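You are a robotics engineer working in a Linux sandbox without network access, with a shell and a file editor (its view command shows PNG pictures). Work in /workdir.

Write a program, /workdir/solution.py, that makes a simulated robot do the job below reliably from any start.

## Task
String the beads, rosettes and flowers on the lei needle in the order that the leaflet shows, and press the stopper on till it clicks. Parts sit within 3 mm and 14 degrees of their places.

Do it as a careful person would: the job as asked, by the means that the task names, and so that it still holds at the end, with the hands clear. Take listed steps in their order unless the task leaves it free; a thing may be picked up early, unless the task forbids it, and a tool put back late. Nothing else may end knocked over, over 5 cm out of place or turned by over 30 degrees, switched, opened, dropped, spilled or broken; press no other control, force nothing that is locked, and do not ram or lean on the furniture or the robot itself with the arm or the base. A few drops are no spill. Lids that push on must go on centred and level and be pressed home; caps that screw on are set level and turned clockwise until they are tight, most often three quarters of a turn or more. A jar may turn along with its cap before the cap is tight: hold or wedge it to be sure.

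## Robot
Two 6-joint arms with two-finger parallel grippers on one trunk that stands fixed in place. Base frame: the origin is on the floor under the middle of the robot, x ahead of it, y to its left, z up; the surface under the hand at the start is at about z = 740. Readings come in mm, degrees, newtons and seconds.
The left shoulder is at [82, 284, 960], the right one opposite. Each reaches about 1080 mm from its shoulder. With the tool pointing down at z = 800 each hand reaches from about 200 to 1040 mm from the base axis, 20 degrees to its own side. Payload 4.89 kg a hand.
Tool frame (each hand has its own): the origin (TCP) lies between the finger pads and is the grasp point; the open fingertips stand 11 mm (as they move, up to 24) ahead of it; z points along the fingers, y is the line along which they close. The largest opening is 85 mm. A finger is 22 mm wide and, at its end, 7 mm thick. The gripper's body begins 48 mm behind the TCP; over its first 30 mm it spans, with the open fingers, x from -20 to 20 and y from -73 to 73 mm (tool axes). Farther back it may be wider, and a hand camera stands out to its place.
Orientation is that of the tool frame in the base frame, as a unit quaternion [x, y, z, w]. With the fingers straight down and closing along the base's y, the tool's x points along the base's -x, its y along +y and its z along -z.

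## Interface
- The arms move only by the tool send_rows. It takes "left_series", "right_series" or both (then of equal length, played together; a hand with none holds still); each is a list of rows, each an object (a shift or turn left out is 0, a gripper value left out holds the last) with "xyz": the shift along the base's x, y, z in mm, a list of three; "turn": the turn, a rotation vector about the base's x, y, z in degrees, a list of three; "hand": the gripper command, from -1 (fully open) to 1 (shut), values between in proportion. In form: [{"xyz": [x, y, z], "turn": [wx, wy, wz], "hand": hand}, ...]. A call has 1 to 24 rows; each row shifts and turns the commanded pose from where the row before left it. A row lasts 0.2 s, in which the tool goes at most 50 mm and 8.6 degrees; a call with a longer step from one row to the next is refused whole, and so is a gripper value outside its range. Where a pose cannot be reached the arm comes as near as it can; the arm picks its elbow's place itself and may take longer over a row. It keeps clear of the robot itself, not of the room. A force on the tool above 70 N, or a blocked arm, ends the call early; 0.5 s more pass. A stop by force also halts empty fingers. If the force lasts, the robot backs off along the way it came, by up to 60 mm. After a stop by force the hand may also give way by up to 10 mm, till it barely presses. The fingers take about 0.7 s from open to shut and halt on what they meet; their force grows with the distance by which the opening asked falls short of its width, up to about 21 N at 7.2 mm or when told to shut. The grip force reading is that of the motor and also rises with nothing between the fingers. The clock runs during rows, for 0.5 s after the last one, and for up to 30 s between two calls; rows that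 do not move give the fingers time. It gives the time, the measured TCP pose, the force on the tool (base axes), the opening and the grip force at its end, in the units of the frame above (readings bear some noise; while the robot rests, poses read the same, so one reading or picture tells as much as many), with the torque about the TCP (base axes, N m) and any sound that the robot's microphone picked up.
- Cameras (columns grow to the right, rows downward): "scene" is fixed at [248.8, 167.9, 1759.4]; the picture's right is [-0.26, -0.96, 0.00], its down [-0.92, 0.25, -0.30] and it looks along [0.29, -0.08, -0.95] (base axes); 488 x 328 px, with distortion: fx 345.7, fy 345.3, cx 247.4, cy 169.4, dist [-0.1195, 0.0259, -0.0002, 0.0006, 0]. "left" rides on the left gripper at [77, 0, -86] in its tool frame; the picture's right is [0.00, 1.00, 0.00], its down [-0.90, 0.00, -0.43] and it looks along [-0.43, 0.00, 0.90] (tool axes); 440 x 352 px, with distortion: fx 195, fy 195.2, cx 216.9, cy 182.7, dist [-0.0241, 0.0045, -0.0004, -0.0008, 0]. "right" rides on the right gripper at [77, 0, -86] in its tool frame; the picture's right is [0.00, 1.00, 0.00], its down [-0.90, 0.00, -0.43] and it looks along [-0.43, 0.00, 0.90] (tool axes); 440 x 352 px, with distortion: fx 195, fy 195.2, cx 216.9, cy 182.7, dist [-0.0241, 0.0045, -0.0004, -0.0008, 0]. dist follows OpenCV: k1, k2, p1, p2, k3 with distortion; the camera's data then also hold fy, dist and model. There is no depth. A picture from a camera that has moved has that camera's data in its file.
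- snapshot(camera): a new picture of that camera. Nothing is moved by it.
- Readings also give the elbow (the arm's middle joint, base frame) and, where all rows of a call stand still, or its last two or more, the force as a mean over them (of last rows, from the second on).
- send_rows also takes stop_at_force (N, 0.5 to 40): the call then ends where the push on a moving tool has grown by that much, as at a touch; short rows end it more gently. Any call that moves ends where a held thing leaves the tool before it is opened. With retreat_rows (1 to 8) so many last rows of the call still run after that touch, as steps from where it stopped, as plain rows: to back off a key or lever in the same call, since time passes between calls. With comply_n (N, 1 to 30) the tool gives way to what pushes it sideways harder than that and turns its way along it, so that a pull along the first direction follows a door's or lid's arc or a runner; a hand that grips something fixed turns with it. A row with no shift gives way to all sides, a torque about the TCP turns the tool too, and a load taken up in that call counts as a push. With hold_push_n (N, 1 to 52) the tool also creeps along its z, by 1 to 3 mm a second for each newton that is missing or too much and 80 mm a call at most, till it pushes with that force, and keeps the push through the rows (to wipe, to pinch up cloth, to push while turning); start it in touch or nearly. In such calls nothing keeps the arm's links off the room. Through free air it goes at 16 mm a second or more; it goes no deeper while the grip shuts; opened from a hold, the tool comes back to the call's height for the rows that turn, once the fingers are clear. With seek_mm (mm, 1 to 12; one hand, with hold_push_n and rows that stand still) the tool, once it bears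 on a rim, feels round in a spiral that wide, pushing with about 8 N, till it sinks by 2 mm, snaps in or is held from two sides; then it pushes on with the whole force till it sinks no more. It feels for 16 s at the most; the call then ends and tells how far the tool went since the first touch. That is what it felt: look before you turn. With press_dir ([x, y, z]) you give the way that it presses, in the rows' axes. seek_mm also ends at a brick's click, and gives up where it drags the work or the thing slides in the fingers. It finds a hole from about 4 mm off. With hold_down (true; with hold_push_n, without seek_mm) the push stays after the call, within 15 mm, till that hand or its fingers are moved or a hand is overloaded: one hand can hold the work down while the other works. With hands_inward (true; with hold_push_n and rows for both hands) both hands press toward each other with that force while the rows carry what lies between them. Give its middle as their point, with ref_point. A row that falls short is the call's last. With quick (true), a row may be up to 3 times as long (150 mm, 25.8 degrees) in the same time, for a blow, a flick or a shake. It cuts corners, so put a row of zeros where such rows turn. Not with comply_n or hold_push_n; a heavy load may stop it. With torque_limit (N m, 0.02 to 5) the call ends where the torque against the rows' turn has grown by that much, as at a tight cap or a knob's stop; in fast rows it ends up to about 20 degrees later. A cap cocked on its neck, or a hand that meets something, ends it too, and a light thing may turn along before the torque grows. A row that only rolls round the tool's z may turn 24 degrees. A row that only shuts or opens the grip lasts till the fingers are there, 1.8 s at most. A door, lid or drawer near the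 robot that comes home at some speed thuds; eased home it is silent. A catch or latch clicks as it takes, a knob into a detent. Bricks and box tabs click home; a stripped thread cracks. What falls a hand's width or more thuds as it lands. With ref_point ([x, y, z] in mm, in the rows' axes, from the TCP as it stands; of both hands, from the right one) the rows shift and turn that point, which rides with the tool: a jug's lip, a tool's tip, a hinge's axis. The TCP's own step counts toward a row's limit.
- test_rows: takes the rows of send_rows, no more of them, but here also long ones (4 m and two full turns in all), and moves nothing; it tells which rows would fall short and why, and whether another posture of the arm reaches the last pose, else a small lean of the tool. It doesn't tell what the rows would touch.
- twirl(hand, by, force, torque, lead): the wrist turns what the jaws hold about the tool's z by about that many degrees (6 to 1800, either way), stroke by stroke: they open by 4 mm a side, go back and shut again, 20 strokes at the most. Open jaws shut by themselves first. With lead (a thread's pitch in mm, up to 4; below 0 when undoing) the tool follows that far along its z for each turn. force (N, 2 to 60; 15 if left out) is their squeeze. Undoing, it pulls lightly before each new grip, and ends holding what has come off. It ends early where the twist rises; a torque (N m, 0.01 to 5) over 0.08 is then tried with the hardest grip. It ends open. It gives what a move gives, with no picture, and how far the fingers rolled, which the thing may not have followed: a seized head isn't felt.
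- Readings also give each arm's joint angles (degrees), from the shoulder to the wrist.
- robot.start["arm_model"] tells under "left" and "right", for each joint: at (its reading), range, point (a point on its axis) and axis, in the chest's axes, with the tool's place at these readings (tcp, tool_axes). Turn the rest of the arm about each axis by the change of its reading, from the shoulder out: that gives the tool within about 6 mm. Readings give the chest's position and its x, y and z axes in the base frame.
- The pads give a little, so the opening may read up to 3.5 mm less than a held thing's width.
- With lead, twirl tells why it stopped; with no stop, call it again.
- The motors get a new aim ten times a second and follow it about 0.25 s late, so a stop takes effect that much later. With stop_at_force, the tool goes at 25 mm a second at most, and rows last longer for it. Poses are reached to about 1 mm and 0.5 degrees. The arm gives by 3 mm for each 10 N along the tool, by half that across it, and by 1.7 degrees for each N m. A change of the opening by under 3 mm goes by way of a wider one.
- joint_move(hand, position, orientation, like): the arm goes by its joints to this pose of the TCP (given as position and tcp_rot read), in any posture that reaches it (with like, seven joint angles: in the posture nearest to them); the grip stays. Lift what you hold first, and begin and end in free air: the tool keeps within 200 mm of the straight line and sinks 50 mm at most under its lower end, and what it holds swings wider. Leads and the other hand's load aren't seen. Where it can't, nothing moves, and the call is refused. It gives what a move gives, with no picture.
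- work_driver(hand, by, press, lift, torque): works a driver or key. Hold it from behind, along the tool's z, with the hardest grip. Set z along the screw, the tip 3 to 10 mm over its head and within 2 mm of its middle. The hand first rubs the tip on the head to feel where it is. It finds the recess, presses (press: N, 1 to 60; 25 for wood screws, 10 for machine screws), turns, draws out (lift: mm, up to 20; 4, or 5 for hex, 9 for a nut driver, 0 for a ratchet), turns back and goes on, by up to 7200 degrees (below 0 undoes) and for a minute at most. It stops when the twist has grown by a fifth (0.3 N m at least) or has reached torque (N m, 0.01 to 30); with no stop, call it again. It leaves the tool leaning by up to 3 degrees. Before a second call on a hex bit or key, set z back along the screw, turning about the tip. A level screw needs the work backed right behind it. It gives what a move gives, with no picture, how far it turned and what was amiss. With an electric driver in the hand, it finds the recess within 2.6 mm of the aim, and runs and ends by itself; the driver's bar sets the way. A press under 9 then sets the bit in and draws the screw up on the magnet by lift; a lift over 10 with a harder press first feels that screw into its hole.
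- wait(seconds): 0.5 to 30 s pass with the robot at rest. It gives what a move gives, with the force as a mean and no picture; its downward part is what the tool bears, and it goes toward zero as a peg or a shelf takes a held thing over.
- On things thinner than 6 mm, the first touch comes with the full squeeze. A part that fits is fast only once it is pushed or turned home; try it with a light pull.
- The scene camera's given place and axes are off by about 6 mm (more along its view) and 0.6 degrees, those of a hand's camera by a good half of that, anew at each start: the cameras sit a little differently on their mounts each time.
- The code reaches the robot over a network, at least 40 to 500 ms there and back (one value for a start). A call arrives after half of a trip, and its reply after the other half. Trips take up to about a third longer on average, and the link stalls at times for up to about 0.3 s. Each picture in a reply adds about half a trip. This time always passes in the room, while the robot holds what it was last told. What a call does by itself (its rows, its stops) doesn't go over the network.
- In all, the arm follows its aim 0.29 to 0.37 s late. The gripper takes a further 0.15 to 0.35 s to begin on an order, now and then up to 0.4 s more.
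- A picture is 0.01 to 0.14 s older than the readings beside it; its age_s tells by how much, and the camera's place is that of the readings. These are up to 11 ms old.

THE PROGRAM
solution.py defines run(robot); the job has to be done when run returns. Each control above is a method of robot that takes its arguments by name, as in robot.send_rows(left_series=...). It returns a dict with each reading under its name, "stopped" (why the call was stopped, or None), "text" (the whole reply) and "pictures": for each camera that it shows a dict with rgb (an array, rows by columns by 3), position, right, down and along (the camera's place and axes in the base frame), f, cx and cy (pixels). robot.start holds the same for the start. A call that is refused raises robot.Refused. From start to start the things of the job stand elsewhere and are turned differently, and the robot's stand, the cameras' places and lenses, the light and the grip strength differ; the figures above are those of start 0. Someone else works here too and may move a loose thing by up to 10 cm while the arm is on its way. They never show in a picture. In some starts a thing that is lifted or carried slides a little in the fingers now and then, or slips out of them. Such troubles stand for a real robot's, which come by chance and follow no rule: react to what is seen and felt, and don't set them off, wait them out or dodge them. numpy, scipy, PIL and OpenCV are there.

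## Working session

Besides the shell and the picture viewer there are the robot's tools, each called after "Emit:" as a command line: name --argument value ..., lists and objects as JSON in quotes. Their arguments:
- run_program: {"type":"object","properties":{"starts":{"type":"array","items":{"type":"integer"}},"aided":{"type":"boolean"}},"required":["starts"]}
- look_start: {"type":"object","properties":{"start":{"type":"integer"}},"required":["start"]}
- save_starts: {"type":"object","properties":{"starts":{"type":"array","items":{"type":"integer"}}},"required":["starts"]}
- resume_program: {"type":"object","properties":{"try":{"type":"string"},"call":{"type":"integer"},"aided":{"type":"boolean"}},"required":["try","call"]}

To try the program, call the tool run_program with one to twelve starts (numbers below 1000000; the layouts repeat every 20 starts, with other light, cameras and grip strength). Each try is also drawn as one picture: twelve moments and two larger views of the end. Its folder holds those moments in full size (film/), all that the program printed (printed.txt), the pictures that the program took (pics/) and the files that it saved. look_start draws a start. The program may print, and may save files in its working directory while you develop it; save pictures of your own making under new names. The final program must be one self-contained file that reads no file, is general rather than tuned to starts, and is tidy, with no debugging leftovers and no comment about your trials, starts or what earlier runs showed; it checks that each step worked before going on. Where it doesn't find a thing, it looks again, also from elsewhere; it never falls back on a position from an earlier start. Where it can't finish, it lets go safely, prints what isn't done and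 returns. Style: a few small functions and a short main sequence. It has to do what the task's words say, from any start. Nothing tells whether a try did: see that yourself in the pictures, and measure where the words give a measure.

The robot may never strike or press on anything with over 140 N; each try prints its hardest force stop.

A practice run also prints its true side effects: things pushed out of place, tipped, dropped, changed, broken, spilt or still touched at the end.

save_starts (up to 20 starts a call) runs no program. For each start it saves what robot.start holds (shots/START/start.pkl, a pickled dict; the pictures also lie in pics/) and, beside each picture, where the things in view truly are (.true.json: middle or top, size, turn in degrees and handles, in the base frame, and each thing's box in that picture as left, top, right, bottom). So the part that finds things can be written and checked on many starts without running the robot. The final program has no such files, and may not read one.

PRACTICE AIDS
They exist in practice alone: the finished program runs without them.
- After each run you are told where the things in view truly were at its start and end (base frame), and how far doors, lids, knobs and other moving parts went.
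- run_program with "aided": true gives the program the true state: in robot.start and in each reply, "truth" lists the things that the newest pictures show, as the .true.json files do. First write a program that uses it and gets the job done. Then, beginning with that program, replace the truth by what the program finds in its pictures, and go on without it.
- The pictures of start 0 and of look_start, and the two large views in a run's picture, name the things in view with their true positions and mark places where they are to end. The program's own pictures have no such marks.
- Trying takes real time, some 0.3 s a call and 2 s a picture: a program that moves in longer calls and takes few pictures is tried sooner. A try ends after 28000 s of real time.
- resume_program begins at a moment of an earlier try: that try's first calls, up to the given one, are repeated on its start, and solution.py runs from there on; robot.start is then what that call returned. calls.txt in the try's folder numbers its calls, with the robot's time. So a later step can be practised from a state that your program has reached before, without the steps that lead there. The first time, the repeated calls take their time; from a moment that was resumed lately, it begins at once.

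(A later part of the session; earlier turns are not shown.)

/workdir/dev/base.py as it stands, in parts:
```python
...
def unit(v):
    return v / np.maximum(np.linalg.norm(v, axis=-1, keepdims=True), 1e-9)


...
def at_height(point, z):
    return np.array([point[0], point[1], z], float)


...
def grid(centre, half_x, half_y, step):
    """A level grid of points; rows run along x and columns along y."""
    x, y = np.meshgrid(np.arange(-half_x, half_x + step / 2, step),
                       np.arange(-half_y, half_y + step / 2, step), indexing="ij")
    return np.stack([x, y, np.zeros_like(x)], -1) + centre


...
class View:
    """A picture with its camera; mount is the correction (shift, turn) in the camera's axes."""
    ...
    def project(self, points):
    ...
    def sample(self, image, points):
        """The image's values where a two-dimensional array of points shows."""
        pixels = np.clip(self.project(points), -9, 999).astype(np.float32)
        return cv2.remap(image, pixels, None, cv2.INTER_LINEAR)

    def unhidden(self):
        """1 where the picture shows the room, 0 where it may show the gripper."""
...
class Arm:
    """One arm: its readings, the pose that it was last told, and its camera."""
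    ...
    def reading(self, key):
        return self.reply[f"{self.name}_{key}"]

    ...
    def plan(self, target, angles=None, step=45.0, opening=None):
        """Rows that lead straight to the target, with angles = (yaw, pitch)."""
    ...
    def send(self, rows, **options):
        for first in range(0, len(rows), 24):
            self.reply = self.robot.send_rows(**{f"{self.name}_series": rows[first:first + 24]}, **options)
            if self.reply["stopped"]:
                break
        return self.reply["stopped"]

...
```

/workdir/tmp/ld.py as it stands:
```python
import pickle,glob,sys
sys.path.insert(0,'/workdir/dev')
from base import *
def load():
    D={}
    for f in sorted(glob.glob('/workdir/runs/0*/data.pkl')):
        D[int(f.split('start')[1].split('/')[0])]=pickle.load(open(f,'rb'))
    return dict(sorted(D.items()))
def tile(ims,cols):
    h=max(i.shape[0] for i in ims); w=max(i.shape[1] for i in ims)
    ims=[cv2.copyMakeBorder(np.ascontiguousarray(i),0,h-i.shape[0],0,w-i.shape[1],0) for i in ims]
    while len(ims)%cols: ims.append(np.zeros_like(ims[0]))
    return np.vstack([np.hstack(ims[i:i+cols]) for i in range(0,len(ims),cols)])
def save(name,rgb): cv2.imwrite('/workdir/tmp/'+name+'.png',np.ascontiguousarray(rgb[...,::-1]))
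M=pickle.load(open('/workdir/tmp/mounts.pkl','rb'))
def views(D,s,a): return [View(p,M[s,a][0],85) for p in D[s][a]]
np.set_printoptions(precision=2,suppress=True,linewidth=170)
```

View /workdir/tmp/o.png

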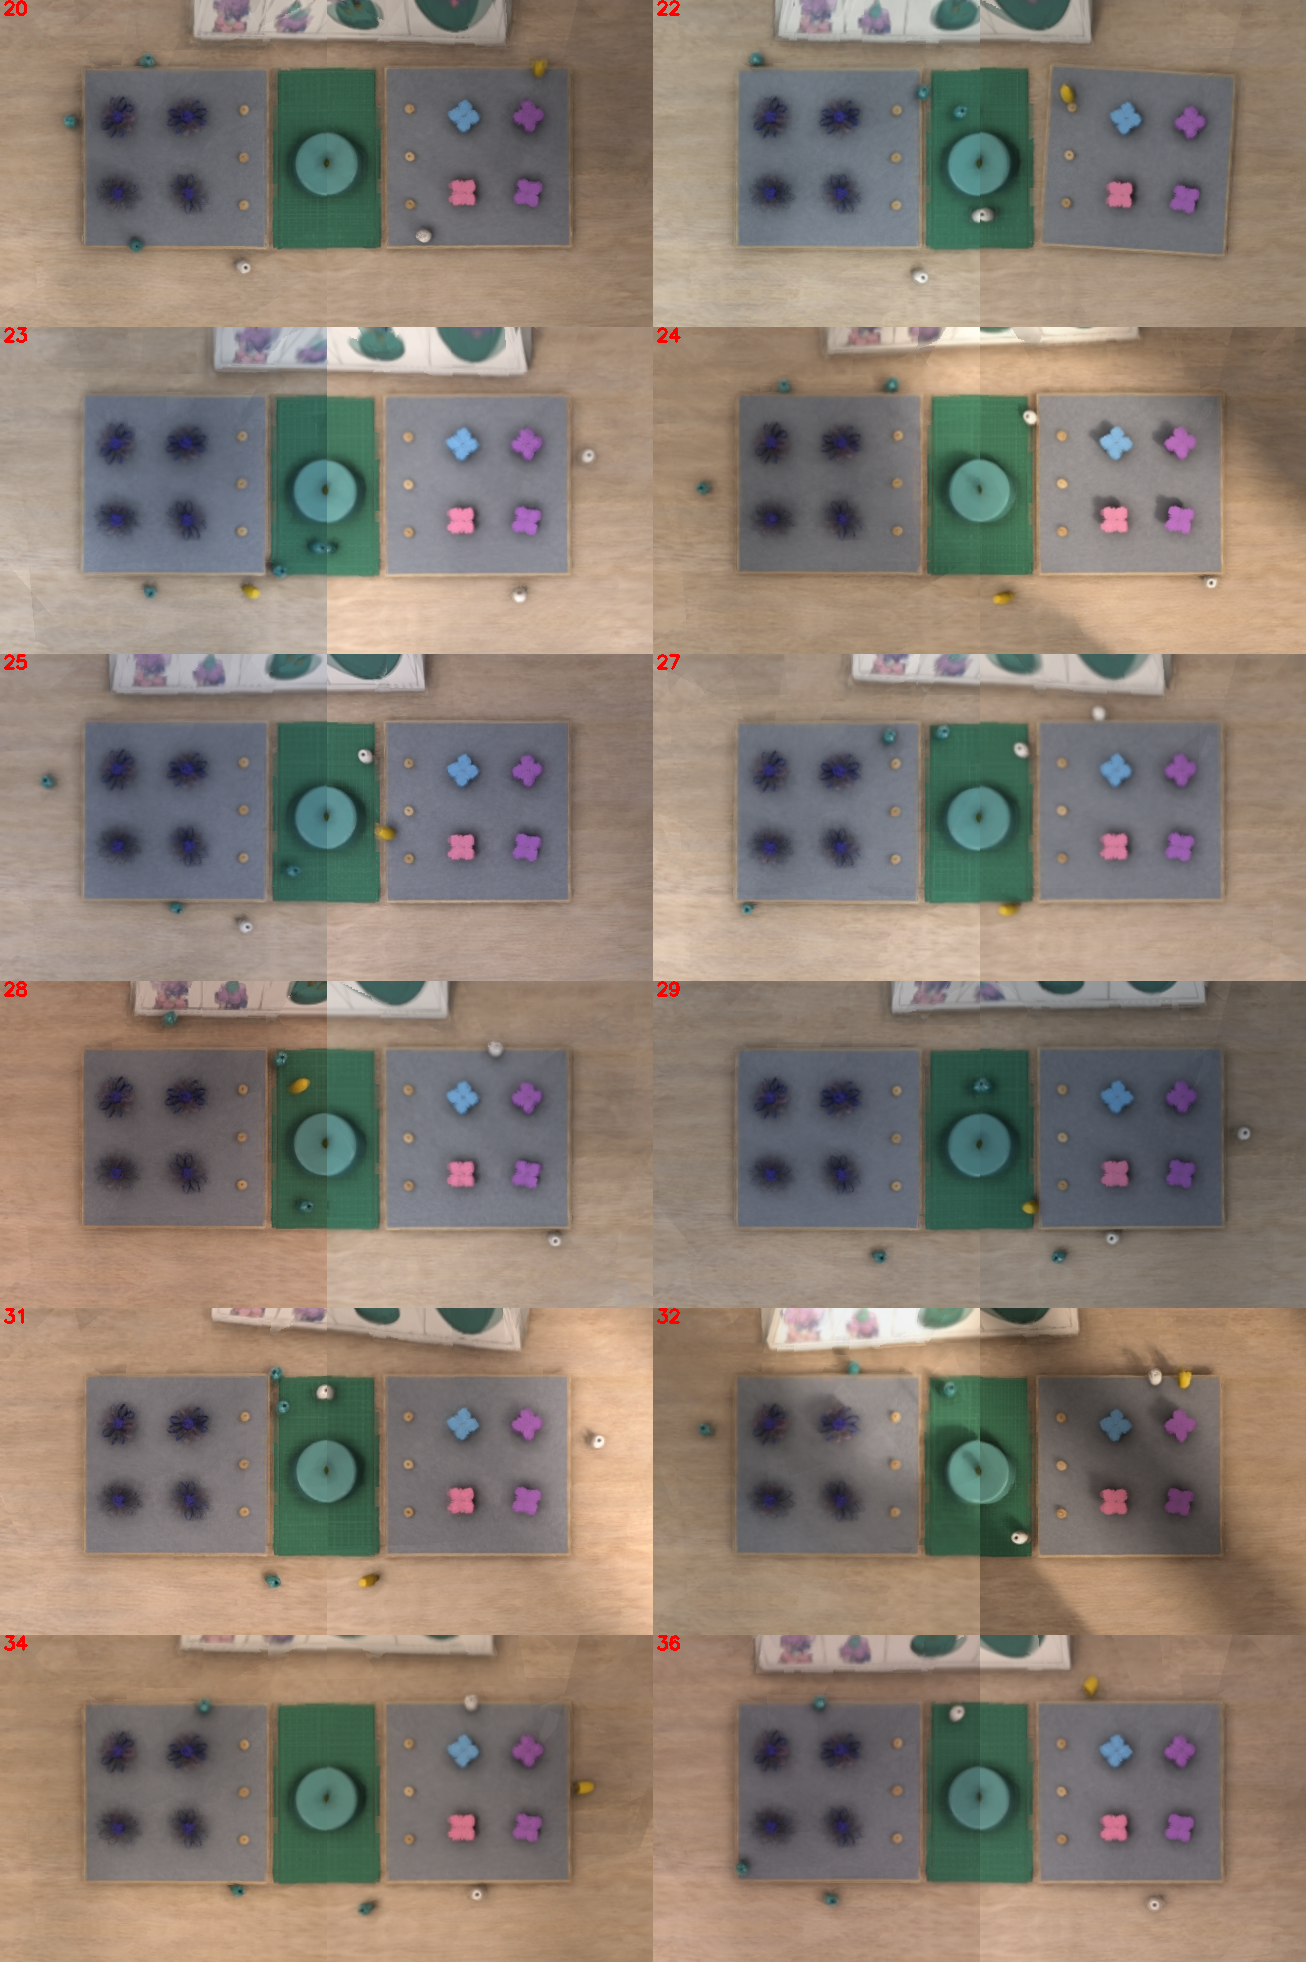

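```bash
cd /workdir/tmp; cat >> ld.py <<'E'
def current(t,now):
    c=np.array(t['centre'])
    near=[u for u in now if np.linalg.norm(np.array(u['centre'])-c)<12]
    return min(near,key=lambda u:np.linalg.norm(np.array(u['centre'])-c)) if near else t
def patch(V,c,half=17,n=84):
    d=unit(c-V.eye); e1=unit(np.cross(d,V.axes[:,1])); e2=np.cross(d,e1)
    g=np.linspace(-half,half,n)
    P=c+g[None,:,None]*e1+g[:,None,None]*e2
    return P,cv2.remap(V.picture['rgb'],V.project(P).astype(np.float32),None,cv2.INTER_CUBIC)
E
cat > a.py <<'E'
from ld import *
D=load()
ims=[]
for s,d in list(D.items()):
    for a,t,pics,now in d['close']:
        if len(pics)<4: continue
        t=current(t,now)
        im=np.hstack([patch(View(p,M[s,a][0]),np.array(t['centre']))[1] for p in pics]); cv2.putText(im,f"{s} {t['tilt']}",(3,12),0,.45,(255,0,0),1); ims.append(im)
save('o',tile(ims,4))
E
python a.py
```

```text
(no output)
```

View /workdir/tmp/o.png

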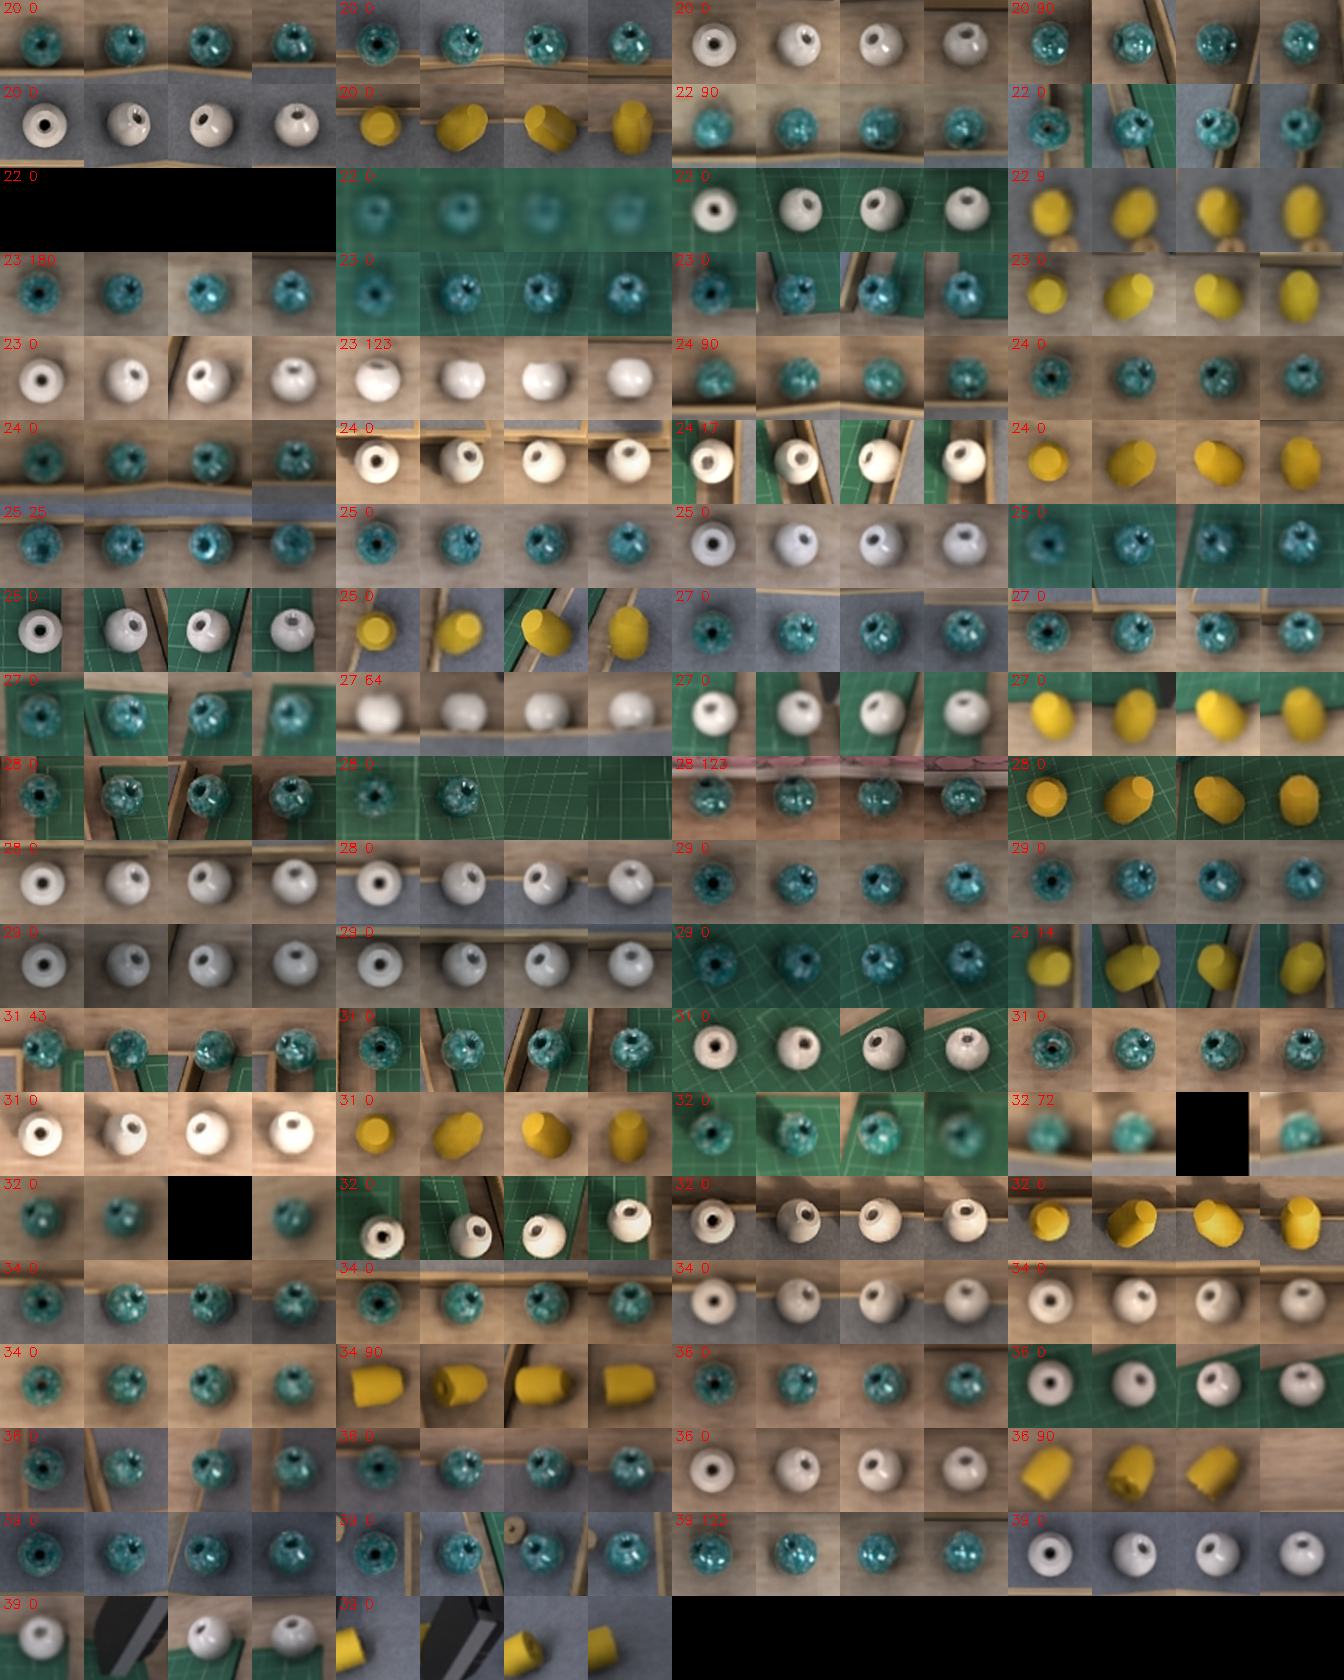

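```bash
cd /workdir/tmp; cat > a.py <<'E'
from ld import *
D=load()
for s in (22,32,39):
    d=D[s]
    for a,t,pics,now in d['close']:
        if len(pics)<4: continue
        print(s,a,t['name'],t['centre'])
        for p in pics:
            R=np.array([p['right'],p['down'],p['along']])
            print('    ',np.round(np.array(p['position'])-t['centre']),'yaw',round(np.degrees(np.arctan2(-p['right'][0],p['right'][1]))),'along z',round(p['along'][2],2))
E
python a.py | head -75; sed -n 20,48p ../runs/010_start22/calls.txt | cut -c1-200
```

```text
22 left glass bead [906.0, 312.0, 748.0]
     [-20.   1. 219.] yaw 0 along z -0.9
     [-60.  91. 145.] yaw 0 along z -0.9
     [-60. -88. 159.] yaw 0 along z -0.9
     [-105.    2.  130.] yaw 0 along z -0.9
22 left glass bead [856.0, 86.0, 757.0]
     [-20.   2. 136.] yaw 0 along z -0.9
     [-60.  91. 120.] yaw 0 along z -0.9
     [-60. -89. 120.] yaw 0 along z -0.9
     [-63. -87. 200.] yaw 0 along z -0.9
22 left pearl bead [607.0, 84.0, 747.0]
     [184. -84. 230.] yaw 0 along z -0.9
     [144.   6. 230.] yaw 0 along z -0.9
     [ 143. -154.  230.] yaw 0 along z -0.89
     [ 98. -64. 229.] yaw 0 along z -0.89
22 left glass bead [832.0, 33.0, 750.0]
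     [-91. -18. 386.] yaw -2 along z -0.89
     [-106.   78.  384.] yaw -2 along z -0.89
     [-108.   79.  494.] yaw -2 along z -0.89
     [-109.   79.  496.] yaw -2 along z -0.89
22 right pearl bead [691.0, 5.0, 750.0]
     [ -9.  -1. 259.] yaw 0 along z -0.9
     [-49.  89. 126.] yaw 0 along z -0.9
     [-49. -90. 126.] yaw 0 along z -0.9
     [-94.  -0. 126.] yaw 0 along z -0.9
22 right needle stopper [852.0, -109.0, 761.0]
     [-35.  11. 275.] yaw 0 along z -0.9
     [-75. 100. 276.] yaw 0 along z -0.9
     [-74. -80. 275.] yaw 0 along z -0.9
     [-118.   11.  275.] yaw 0 along z -0.9
32 left glass bead [773.0, -3.0, 750.0]
     [-11.  -0. 154.] yaw 0 along z -0.9
     [-53.  90. 123.] yaw 0 along z -0.9
     [-45. -90. 126.] yaw 0 along z -0.9
     [-53. -89. 274.] yaw 0 along z -0.9
32 left glass bead [804.0, 128.0, 749.0]
     [ -79. -213.  280.] yaw 0 along z -0.9
     [-118. -123.  206.] yaw 0 along z -0.9
     [-114. -291.  201.] yaw 0 along z -0.9
     [-162. -204.  185.] yaw 0 along z -0.9
32 left glass bead [719.0, 332.0, 747.0]
     [ -80. -205.  188.] yaw 0 along z -0.9
     [-118. -115.  186.] yaw 0 along z -0.9
     [-116. -296.  186.] yaw 0 along z -0.9
     [-164. -206.  188.] yaw 0 along z -0.9
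32 right pearl bead [572.0, -92.0, 750.0]
     [-11.   3. 217.] yaw 0 along z -0.9
     [-51.  88. 128.] yaw 0 along z -0.9
     [-50. -93. 126.] yaw 0 along z -0.9
     [-94.   0. 123.] yaw 0 along z -0.9
32 right pearl bead [787.0, -278.0, 757.0]
     [-12.   1. 180.] yaw 0 along z -0.9
     [-54.  92. 120.] yaw 0 along z -0.9
     [-53. -87. 120.] yaw 0 along z -0.9
     [-98.   1. 120.] yaw 0 along z -0.9
32 right needle stopper [784.0, -317.0, 760.0]
     [-10.   0. 177.] yaw 0 along z -0.9
     [-51.  90. 114.] yaw 0 along z -0.9
     [-52. -88. 116.] yaw 0 along z -0.9
     [-94.   3. 115.] yaw 0 along z -0.9
39 left glass bead [664.0, 316.0, 757.0]
     [-10.   0. 117.] yaw 0 along z -0.9
     [-50.  92. 118.] yaw 0 along z -0.9
     [-50. -88. 119.] yaw 0 along z -0.9
     [-96.   0. 117.] yaw 0 along z -0.9
39 left glass bead [824.0, 101.0, 757.0]
     [-11.  -1. 119.] yaw 0 along z -0.9
     [-51.  90. 119.] yaw 0 along z -0.9
     [-51. -88. 162.] yaw 0 along z -0.9
     [-94.  -1. 117.] yaw 0 along z -0.9
39 left glass bead [621.0, 138.0, 748.0]
     [ -9.  -0. 126.] yaw 0 along z -0.9
     [-49.  90. 128.] yaw 0 along z -0.9
     [-50. -91. 127.] yaw 0 along z -0.9
     [-96.   2. 127.] yaw 0 along z -0.9
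20 20.9 s snapshot
21 21.3 s snapshot
22 24.6 s send_rows
23 24.9 s snapshot
24 25.3 s snapshot
25 27.8 s send_rows
26 28.1 s snapshot
27 28.4 s snapshot
28 30.6 s send_rows
29 33.5 s send_rows
30 33.7 s snapshot
31 35.7 s send_rows
32 36.0 s snapshot
33 38.3 s send_rows
34 38.6 s snapshot
35 40.5 s send_rows
36 40.7 s snapshot
37 43.4 s send_rows
38 43.6 s snapshot
39 45.6 s send_rows
40 46.0 s snapshot
41 48.0 s send_rows
42 48.3 s snapshot
43 50.0 s send_rows
44 50.3 s snapshot
45 51.6 s send_rows
46 51.8 s snapshot
47 54.0 s send_rows
48 54.2 s snapshot
```

```bash
cd /workdir; cut -c1-250 runs/010_start22/printed.txt | head -8; echo ---; cut -c1-250 runs/010_start32/printed.txt | head; for s in 20 23 24 25 27 29 31 34 36 39; do wc -l runs/010_start$s/printed.txt; done
```

```text
---
0 runs/010_start20/printed.txt
0 runs/010_start23/printed.txt
0 runs/010_start24/printed.txt
0 runs/010_start25/printed.txt
0 runs/010_start27/printed.txt
0 runs/010_start29/printed.txt
0 runs/010_start31/printed.txt
0 runs/010_start34/printed.txt
0 runs/010_start36/printed.txt
0 runs/010_start39/printed.txt
```

```bash
cd /workdir; cat dev/base.py > solution.py; cat >> solution.py <<'E'

def run(robot):
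    L=Arm(robot,'left')
    print(list(robot.start.keys()))
    r=robot.wait(seconds=0.5); L.reply=r; L.aim=L.position
    print(L.aim, L.reading('joint angles'), L.reading('elbow'))
    p=np.array([856-105+77,88,880.])
    rows=L.plan(at_height(L.aim,950))+L.plan(at_height(p,950))+L.plan(p)+[{}]
    print(robot.test_rows(left_series=rows))
    L.send(rows); print(L.reply['text']); print(L.reply['stopped'])
    L.send([{},{}]); print(L.position)
E
```

```text
(no output)
```

Emit:
resume_program --try "010_start22" --call 41

```text
start 22: the program ran to its end; ended at 53 s after 4 calls; force stops 0; side effects: none; picture: runs/011_start22/film.png
truly, at the start (base frame, mm): glass bead middle [906.0, 312.0, 748.0], turned -77.0 degrees; ribbon rosette middle [820.0, 199.0, 762.0], turned -73.0 degrees; lei flower middle [711.0, -266.0, 761.0], turned -60.0 degrees; pearl bead middle [691.0, 5.0, 750.0], turned -18.0 degrees; ribbon rosette middle [820.0, 291.0, 762.0], turned -22.0 degrees; lei flower middle [817.0, -188.0, 761.0], turned -9.0 degrees; glass bead middle [856.0, 86.0, 757.0], turned -83.0 degrees; ribbon rosette middle [720.0, 199.0, 762.0], turned 29.0 degrees; lei flower middle [717.0, -181.0, 761.0], turned 42.0 degrees; pearl bead middle [607.0, 84.0, 747.0], turned -178.0 degrees; ribbon rosette middle [720.0, 291.0, 762.0], turned 80.0 degrees; lei flower middle [811.0, -273.0, 761.0], turned 93.0 degrees; glass bead middle [832.0, 33.0, 750.0], turned -38.0 degrees; needle stopper middle [852.0, -109.0, 761.0], turned 104.0 degrees; strand petal board middle [766.0, -202.0, 751.0], turned -94.0 degrees; lei needle stand middle [760.0, 10.0, 820.0], turned -90.0 degrees
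truly, at the end (base frame, mm): glass bead middle [906.0, 312.0, 748.0], turned -77.0 degrees; ribbon rosette middle [820.0, 199.0, 762.0], turned -73.0 degrees; lei flower middle [711.0, -266.0, 761.0], turned -60.0 degrees; pearl bead middle [691.0, 5.0, 750.0], turned -18.0 degrees; ribbon rosette middle [820.0, 291.0, 762.0], turned -22.0 degrees; lei flower middle [817.0, -188.0, 761.0], turned -9.0 degrees; glass bead middle [856.0, 86.0, 757.0], turned -83.0 degrees; ribbon rosette middle [720.0, 199.0, 762.0], turned 29.0 degrees; lei flower middle [717.0, -181.0, 761.0], turned 42.0 degrees; pearl bead middle [607.0, 84.0, 747.0], turned -178.0 degrees; ribbon rosette middle [720.0, 291.0, 762.0], turned 80.0 degrees; lei flower middle [811.0, -273.0, 761.0], turned 93.0 degrees; glass bead middle [832.0, 33.0, 750.0], turned -38.0 degrees; needle stopper middle [852.0, -109.0, 761.0], turned 104.0 degrees; lei needle stand middle [760.0, 10.0, 820.0], turned -90.0 degrees; strand cutting mat middle [770.0, 10.0, 741.0], turned -90.0 degrees
['stopped', 'text', 'clock', 'left_position', 'left_tcp_rot', 'left_contact_force', 'left_moment', 'left_grip_width', 'left_grip_force', 'left_joint angles', 'left_elbow', 'right_position', 'right_tcp_rot', 'right_contact_force', 'right_moment', 'right_grip_width', 'right_grip_force', 'right_joint angles', 'right_elbow', "left joints allow a turn about the tool's z of", 'chest position', 'chest axes', 'pictures', 'arm_model']
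[874.3  -2.6 791.2] [19.0, 78.0, 0.0, 14.2, 92.3, 90.1, 19.0] [450.9, 276.2, 1048.3]
{'stopped': None, 'text': 'left hand would fall short: row 3, 4 (row 3: joint 3 at its end (1 is at the shoulder); short by 40.0 mm and 0.0 degrees; another posture of the arm reaches the last pose)', 'left hand would fall short': 'row 3, 4 (row 3: joint 3 at its end (1 is at the shoulder); short by 40.0 mm and 0.0 degrees; another posture of the arm reaches the last pose)', 'pictures': {}}
clock: 51.2
left_position: [871.9, -1.9, 871.2]
left_tcp_rot: [0.001, 1.0, 0.0, 0.006]
left_contact_force: [-0.2, 0.2, -0.6]
left_moment: [-0.03, -0.01, 0.02]
left_grip_width: 85.2
left_grip_force: 0.1
left_joint angles: [19.1, 78.4, 0.0, 1.8, 80.8, 90.2, 19.0]
left_elbow: [449.6, 279.5, 1045.8]
left hand out of reach, approached as far as the arm can: row 3 (row 3: joint 3 at its end (1 is at the shoulder); short by 39.0 mm and 0.0 degrees)
right_position: [680.2, -370.4, 999.3]
right_tcp_rot: [0.001, 1.0, 0.0, 0.0]
right_contact_force: [-0.7, -0.4, 0.2]
right_moment: [0.03, -0.02, -0.01]
right_grip_width: 85.5
right_grip_force: 0.0
right_joint angles: [-7.9, 18.5, 0.0, 89.6, 108.1, 90.0, -7.7]
right_elbow: [193.4, -428.4, 1363.4]
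left joints allow a turn about the tool's z of: [190.0, -150.0]
chest position: [-0.1, 0.1, 960.1]
chest axes: [[1.0, 0.0, -0.0001], [0.0, 1.0, 0.0], [0.0001, 0.0, 1.0]]
None
[871.8  -1.9 871.3]
```

```bash
cd /workdir
python - <<'E'
import pickle,numpy as np
for s in (0,2,7):
    d=pickle.load(open(f'shots/{s}/start.pkl','rb'))
    if s==0:
        for a in ('left','right'):
            print(a); m=d['arm_model'][a]
            for k,v in (m.items() if isinstance(m,dict) else enumerate(m)): print(' ',k,v)
for s in range(20):
    d=pickle.load(open(f'shots/{s}/start.pkl','rb'))
    print(s,d['chest position'],d['left_position'],d['right_position'],d['left_joint angles'],d['right_joint angles'])
E
```

```text
left
  at [-9.38, 2.12, 0.0, 105.22, 107.34, 90.0, -9.36]
  range [[-170.0, 170.0], [-95.0, 112.0], [0.0, 0.0], [2.0, 164.0], [-66.0, 273.0], [-170.0, 170.0], [-175.0, 175.0]]
  point [[60.0, 420.0, 0.0], [82.5, 283.8, 0.0], [82.5, 283.8, 0.0], [76.7, 415.7, 424.7], [445.9, 476.7, 307.9], [466.6, 351.4, 307.9], [565.2, 367.7, 207.9]]
  axis [[0.0, 0.0, -1.0], [-0.163, 0.9866, 0.0], [0.0, 0.0, 0.0], [-0.163, 0.9866, 0.0], [0.163, -0.9866, 0.0], [0.9866, 0.163, 0.0], [0.0, 0.0, 1.0]]
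  slides [False, False, False, False, False, False, False]
  tcp [565.2, 367.7, 65.9]
  tool_axes [[-1.0, -0.0004, 0.0], [-0.0004, 1.0, 0.0], [0.0, 0.0, -1.0]]
right
  at [19.41, 10.5, 0.0, 85.85, 96.42, 89.94, 19.41]
  range [[-170.0, 170.0], [-95.0, 112.0], [0.0, 0.0], [2.0, 164.0], [-66.0, 273.0], [-170.0, 170.0], [-175.0, 175.0]]
  point [[60.0, -420.0, 0.0], [14.1, -289.8, 0.0], [14.1, -289.8, 0.0], [130.7, -387.7, 417.9], [498.2, -258.2, 374.6], [456.0, -138.4, 374.6], [550.4, -105.1, 274.7]]
  axis [[0.0, 0.0, 1.0], [-0.3323, 0.9432, 0.0], [0.0, 0.0, 0.0], [-0.3323, 0.9432, 0.0], [0.3323, -0.9432, 0.0], [-0.9432, -0.3323, -0.0013], [0.0009, 0.0014, -1.0]]
  slides [False, False, False, False, False, False, False]
  tcp [550.5, -104.9, 132.6]
  tool_axes [[-1.0, 0.0, -0.0009], [0.0, 1.0, 0.0014], [0.0009, 0.0014, -1.0]]
0 [-0.1, 0.0, 959.8] [565.1, 367.8, 1026.0] [550.5, -104.7, 1092.8] [-9.4, 2.1, 0.0, 105.2, 107.3, 90.0, -9.4] [19.4, 10.5, 0.0, 85.8, 96.4, 89.9, 19.4]
1 [0.1, 0.0, 960.0] [591.3, 370.6, 1058.4] [542.8, -140.3, 1067.1] [-9.2, 4.5, 0.0, 97.8, 102.3, 90.0, -9.2] [16.2, 7.6, 0.0, 93.0, 100.6, 90.0, 16.2]
2 [0.1, 0.1, 960.0] [571.4, 392.6, 1086.7] [656.5, -208.6, 1035.6] [-12.1, 0.9, 0.0, 97.4, 98.2, 90.0, -12.1] [7.3, 18.6, 0.0, 83.9, 102.5, 90.0, 7.3]
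3 [-0.1, -0.1, 960.2] [533.6, 274.7, 1074.8] [565.4, -184.2, 1026.4] [1.4, -1.2, 0.0, 101.2, 100.0, 90.0, 1.4] [11.1, 8.9, 0.0, 97.6, 106.5, 90.0, 11.1]
4 [-0.2, 0.0, 959.9] [654.0, 305.0, 1086.5] [560.6, -226.0, 1025.6] [-1.8, 13.7, 0.0, 82.8, 96.5, 90.0, -1.8] [6.7, 6.1, 0.0, 101.0, 107.1, 90.0, 6.7]
5 [-0.2, -0.1, 960.1] [566.3, 517.0, 1088.2] [557.0, -63.3, 1007.0] [-25.9, 1.3, 0.0, 96.7, 98.0, 90.0, -25.9] [23.0, 16.8, 0.0, 90.7, 107.5, 90.0, 23.0]
6 [0.0, -0.1, 959.9] [518.2, 214.2, 1068.7] [562.6, -338.6, 1007.8] [8.8, -0.1, 0.0, 101.0, 100.9, 90.0, 8.8] [-6.1, 3.1, 0.0, 107.0, 110.1, 90.0, -6.1]
7 [0.0, 0.1, 959.8] [586.5, 289.3, 1035.4] [618.8, -201.3, 1047.3] [-0.4, 6.5, 0.0, 99.1, 105.5, 90.0, -0.4] [8.5, 13.9, 0.0, 88.4, 102.3, 90.0, 8.5]
8 [0.0, 0.2, 959.9] [514.1, 223.3, 1003.9] [604.2, -177.0, 1087.2] [7.7, 1.3, 0.0, 109.4, 110.8, 90.0, 7.7] [11.1, 12.4, 0.0, 84.3, 96.7, 90.0, 11.1]
9 [-0.1, 0.1, 960.0] [650.0, 29.0, 1010.7] [540.9, -444.2, 1057.7] [22.6, 29.7, 0.0, 71.6, 101.3, 90.0, 22.6] [-19.1, -2.7, 0.0, 105.2, 102.5, 90.0, -19.1]
10 [0.0, -0.1, 960.1] [578.3, 438.5, 1038.6] [591.5, -75.7, 992.2] [-17.0, 3.1, 0.0, 102.2, 105.3, 90.0, -17.0] [20.7, 20.2, 0.0, 88.3, 108.5, 90.0, 20.7]
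11 [0.1, 0.0, 960.0] [511.1, 230.2, 1079.6] [526.2, -192.3, 1072.4] [6.9, -2.2, 0.0, 101.5, 99.3, 90.0, 6.9] [11.0, 2.1, 0.0, 98.2, 100.3, 90.0, 11.0]
12 [0.2, -0.2, 960.0] [528.2, 187.3, 1053.8] [710.5, -313.0, 989.6] [11.6, 3.2, 0.0, 99.8, 103.1, 90.0, 11.6] [-2.4, 23.8, 0.0, 83.6, 107.4, 90.0, -2.4]
13 [0.0, -0.1, 959.9] [543.3, 259.0, 1041.0] [675.6, -214.1, 991.0] [3.2, 1.7, 0.0, 103.3, 105.1, 90.0, 3.2] [6.6, 22.4, 0.0, 85.4, 107.8, 90.0, 6.6]
14 [0.1, -0.1, 960.0] [653.6, 243.9, 993.4] [662.6, -439.6, 1077.0] [4.0, 18.4, 0.0, 90.7, 109.1, 90.0, 4.1] [-14.7, 13.5, 0.0, 84.4, 98.0, 90.0, -14.7]
15 [0.1, -0.0, 959.9] [572.8, 222.0, 1060.1] [591.5, -154.3, 1038.9] [7.0, 6.7, 0.0, 95.1, 101.8, 90.0, 7.0] [13.5, 13.3, 0.0, 90.3, 103.7, 90.0, 13.5]
16 [-0.2, -0.0, 960.2] [532.3, 314.1, 1025.5] [549.5, -110.7, 1022.4] [-3.4, -1.2, 0.0, 108.6, 107.4, 90.0, -3.4] [18.9, 11.9, 0.0, 94.6, 106.5, 90.0, 18.9]
17 [-0.1, -0.1, 959.9] [515.7, 219.9, 1028.2] [602.2, -189.5, 1071.6] [8.1, 0.6, 0.0, 106.4, 107.0, 90.0, 8.1] [9.9, 11.8, 0.0, 87.4, 99.1, 90.0, 9.9]
18 [-0.2, -0.1, 960.0] [542.4, 141.5, 1004.6] [586.3, -289.4, 1052.8] [16.1, 9.7, 0.0, 100.0, 109.8, 90.0, 16.1] [-0.4, 5.8, 0.0, 97.1, 102.9, 90.0, -0.4]
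19 [0.0, 0.0, 960.1] [695.6, 391.0, 1002.9] [569.9, -201.9, 1025.4] [-9.6, 20.2, 0.0, 86.7, 106.9, 90.0, -9.6] [9.2, 8.5, 0.0, 98.2, 106.7, 90.0, 9.2]
```

```bash
cd /workdir
cd tmp; cat > a.py <<'E'
from ld import *
import warnings; warnings.simplefilter('ignore')
import matplotlib; matplotlib.use('Agg')
E
python -c "import matplotlib; print(matplotlib.__version__)"; cat > a.py <<'E'
from ld import *
import warnings; warnings.simplefilter('ignore')
D=load()
F={}
def feat(c): return np.stack([c[...,0]-c[...,1],c[...,2]-c[...,1],c.mean(-1)],-1)
for s,d in D.items():
    S=d['S']
    for a,side in (('left',1),('right',-1)):
        VV=views(D,s,a)
        def med(P):
            st=[]
            for V in VV:
                c=feat(V.sample(V.colour,P)); c[V.sample(V.unhidden(),P)<.99]=np.nan; st.append(c)
            return np.nanmedian(np.nanmedian(st,0).reshape(-1,3),0)
        ref=med(grid(S+[10,side*203,10],100,100,5))
        F.setdefault('ref',[]).append(ref)
        F.setdefault('table',[]).append(med(grid(S+[-170,side*203,0],30,100,5))-ref)
        F.setdefault('tableback',[]).append(med(grid(S+[148,side*203,0],3,100,3))-ref)
        F.setdefault('mat',[]).append(med(grid(S+[80,0,3],20,40,5))-ref)
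        F.setdefault('disc',[]).append(med(grid(S+[0,0,17],25,25,5))-ref)
        F.setdefault('peg',[]).append(med(grid(S+[12,side*113,13],4,4,1))-ref)
        F.setdefault('paper',[]).append(med(grid(S+[230,0,80],30,60,3))-ref)
        for k,t in enumerate(d['truth']):
            c=np.array(t['centre'])
            if (c[1]-S[1])*side<0 or 'board' in t['name'] or 'stand' in t['name'] or 'mat' in t['name']: continue
            n=t['name']; r=5
            if 'flower' in n: n+=str(int((c[0]>S[0]+10)*2+(c[1]-S[1]<-228))); r=9
            F.setdefault(n,[]).append(med(grid(c+[0,0,2],r,r,1))-ref)
for k,v in F.items():
    v=np.array(v); print(f'{k:16s}',len(v),np.nanmedian(v,0),np.nanstd(v,0),np.nanmin(v,0),np.nanmax(v,0))
E
python a.py
```

```text
ref              26 [-0.01  0.05  4.78] [0.05 0.05 0.11] [-0.07 -0.03  4.52] [0.08 0.13 5.04]
table            26 [ 0.14 -0.19  0.34] [0.01 0.01 0.06] [ 0.11 -0.2   0.2 ] [ 0.15 -0.17  0.51]
tableback        26 [ 0.15 -0.2   0.09] [0.   0.   0.06] [ 0.14 -0.22 -0.05] [ 0.16 -0.2   0.15]
mat              26 [-0.48 -0.27 -0.32] [0.01 0.01 0.1 ] [-0.52 -0.29 -0.42] [-0.46 -0.26 -0.  ]
disc             26 [-0.39 -0.09  0.02] [0.01 0.   0.08] [-0.42 -0.09 -0.12] [-0.36 -0.07  0.25]
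peg              26 [ 0.16 -0.28  0.12] [0.03 0.05 0.07] [ 0.06 -0.33  0.04] [ 0.2  -0.09  0.28]
paper            26 [ 0.05 -0.1   0.49] [0.01 0.01 0.12] [ 0.04 -0.11  0.21] [ 0.06 -0.08  0.74]
glass bead       39 [-0.4  -0.07 -0.13] [0.05 0.01 0.09] [-0.5  -0.09 -0.24] [-0.32 -0.04  0.19]
ribbon rosette   52 [ 0.07  0.68 -0.47] [0.01 0.02 0.05] [ 0.04  0.65 -0.56] [ 0.09  0.71 -0.3 ]
pearl bead       26 [ 0.05 -0.1   0.45] [0.02 0.01 0.12] [ 0.01 -0.11  0.25] [ 0.07 -0.07  0.74]
lei flower1      13 [0.45 0.49 0.12] [0.01 0.01 0.03] [0.43 0.48 0.01] [0.45 0.5  0.16]
lei flower2      13 [-0.32  0.17  0.21] [0.01 0.01 0.03] [-0.33  0.16  0.14] [-0.3   0.19  0.24]
lei flower0      13 [0.52 0.15 0.3 ] [0.03 0.01 0.03] [0.42 0.14 0.24] [0.53 0.17 0.38]
lei flower3      13 [0.45 0.49 0.05] [0.   0.01 0.08] [ 0.44  0.48 -0.  ] [0.45 0.5  0.29]
needle stopper   13 [ 0.2  -1.11 -0.04] [0.02 0.05 0.18] [ 0.16 -1.22 -0.37] [ 0.24 -1.05  0.37]Traceback (most recent call last):
  File "<string>", line 1, in <module>
    import matplotlib; print(matplotlib.__version__)
    ^^^^^^^^^^^^^^^^^
ModuleNotFoundError: No module named 'matplotlib'
```

```bash
cd /workdir
cd tmp; cat > a.py <<'E'
from ld import *
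D=load()
ims={}
ex=[]
for s,d in list(D.items()):
    for a,t,pics,now in d['close']:
        if len(pics)==4: continue
        t=current(t,now); c=np.array(t['centre'])
        for j,p in enumerate(pics):
            V=View(p,M[s,a][0])
            if np.linalg.norm(V.eye-c)>170: continue
            g=grid(np.zeros(3),33,33,.2); P=Rotation.from_euler('z',t['yaw'],degrees=True).apply(g.reshape(-1,3)).reshape(g.shape)+c+[0,0,2.5]
            im=cv2.remap(p['rgb'],V.project(P).astype(np.float32),None,cv2.INTER_CUBIC)
            ims.setdefault((t['name'],j),[]).append(im)
out=[]
for k,v in ims.items(): out+= [np.uint8(np.mean(v,0)),v[0],v[1],v[7]]
save('o',tile(out,4))
E
python a.py
```

```text
(no output)
```

View /workdir/tmp/o.png

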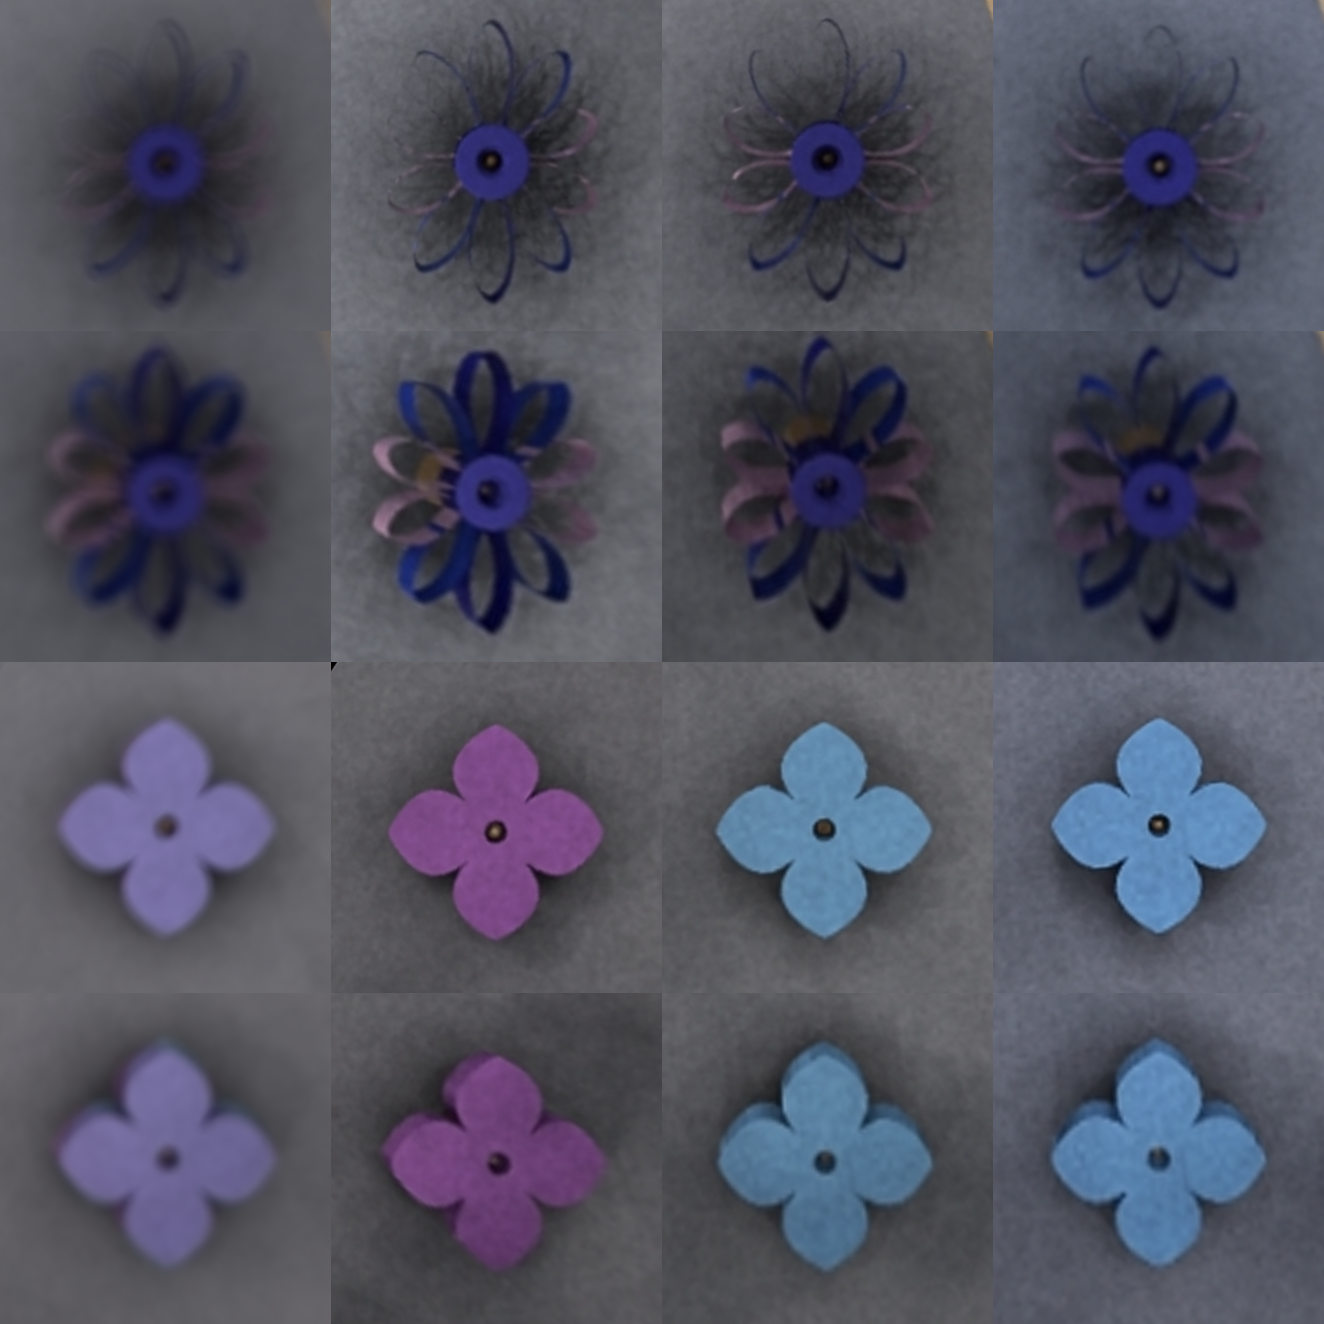

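```bash
cd /workdir/tmp; cat > a.py <<'E'
from ld import *
D=load()
out=[]
for s,name,js in ((34,'needle stopper',(0,1,3)),(36,'needle stopper',(1,)),(28,'needle stopper',(0,3)),(23,'pearl bead',(0,3))):
    for a,t,pics,now in D[s]['close']:
        if t['name']!=name or (s==23 and t['tilt']==0): continue
        for j in js:
            im=patch(View(pics[j],M[s,a][0]),np.array(t['centre']),16,321)[1].copy()
            for k in range(0,321,20): im[k,::4]=255; im[::4,k]=255
            im[160,:]=(255,0,0); im[:,160]=(255,0,0)
            out.append(im)
        print(t)
save('o',tile(out,4))
E
python a.py
```

```text
{'name': 'needle stopper', 'centre': [626.0, -392.0, 748.0], 'size': [16.0, 16.0, 20.0], 'yaw': 8.0, 'tilt': 90, 'foot_top_z': [738.0, 758.0]}
{'name': 'needle stopper', 'centre': [868.0, -91.0, 748.0], 'size': [16.0, 16.0, 20.0], 'yaw': 54.0, 'tilt': 90, 'foot_top_z': [738.0, 758.0]}
{'name': 'needle stopper', 'centre': [740.0, 142.0, 753.0], 'size': [16.0, 16.0, 20.0], 'yaw': 69.0, 'tilt': 0, 'foot_top_z': [743.0, 763.0]}
{'name': 'pearl bead', 'centre': [417.0, -151.0, 748.0], 'size': [18.0, 18.0, 14.0], 'yaw': -79.0, 'tilt': 123, 'foot_top_z': [735.0, 762.0]}
```

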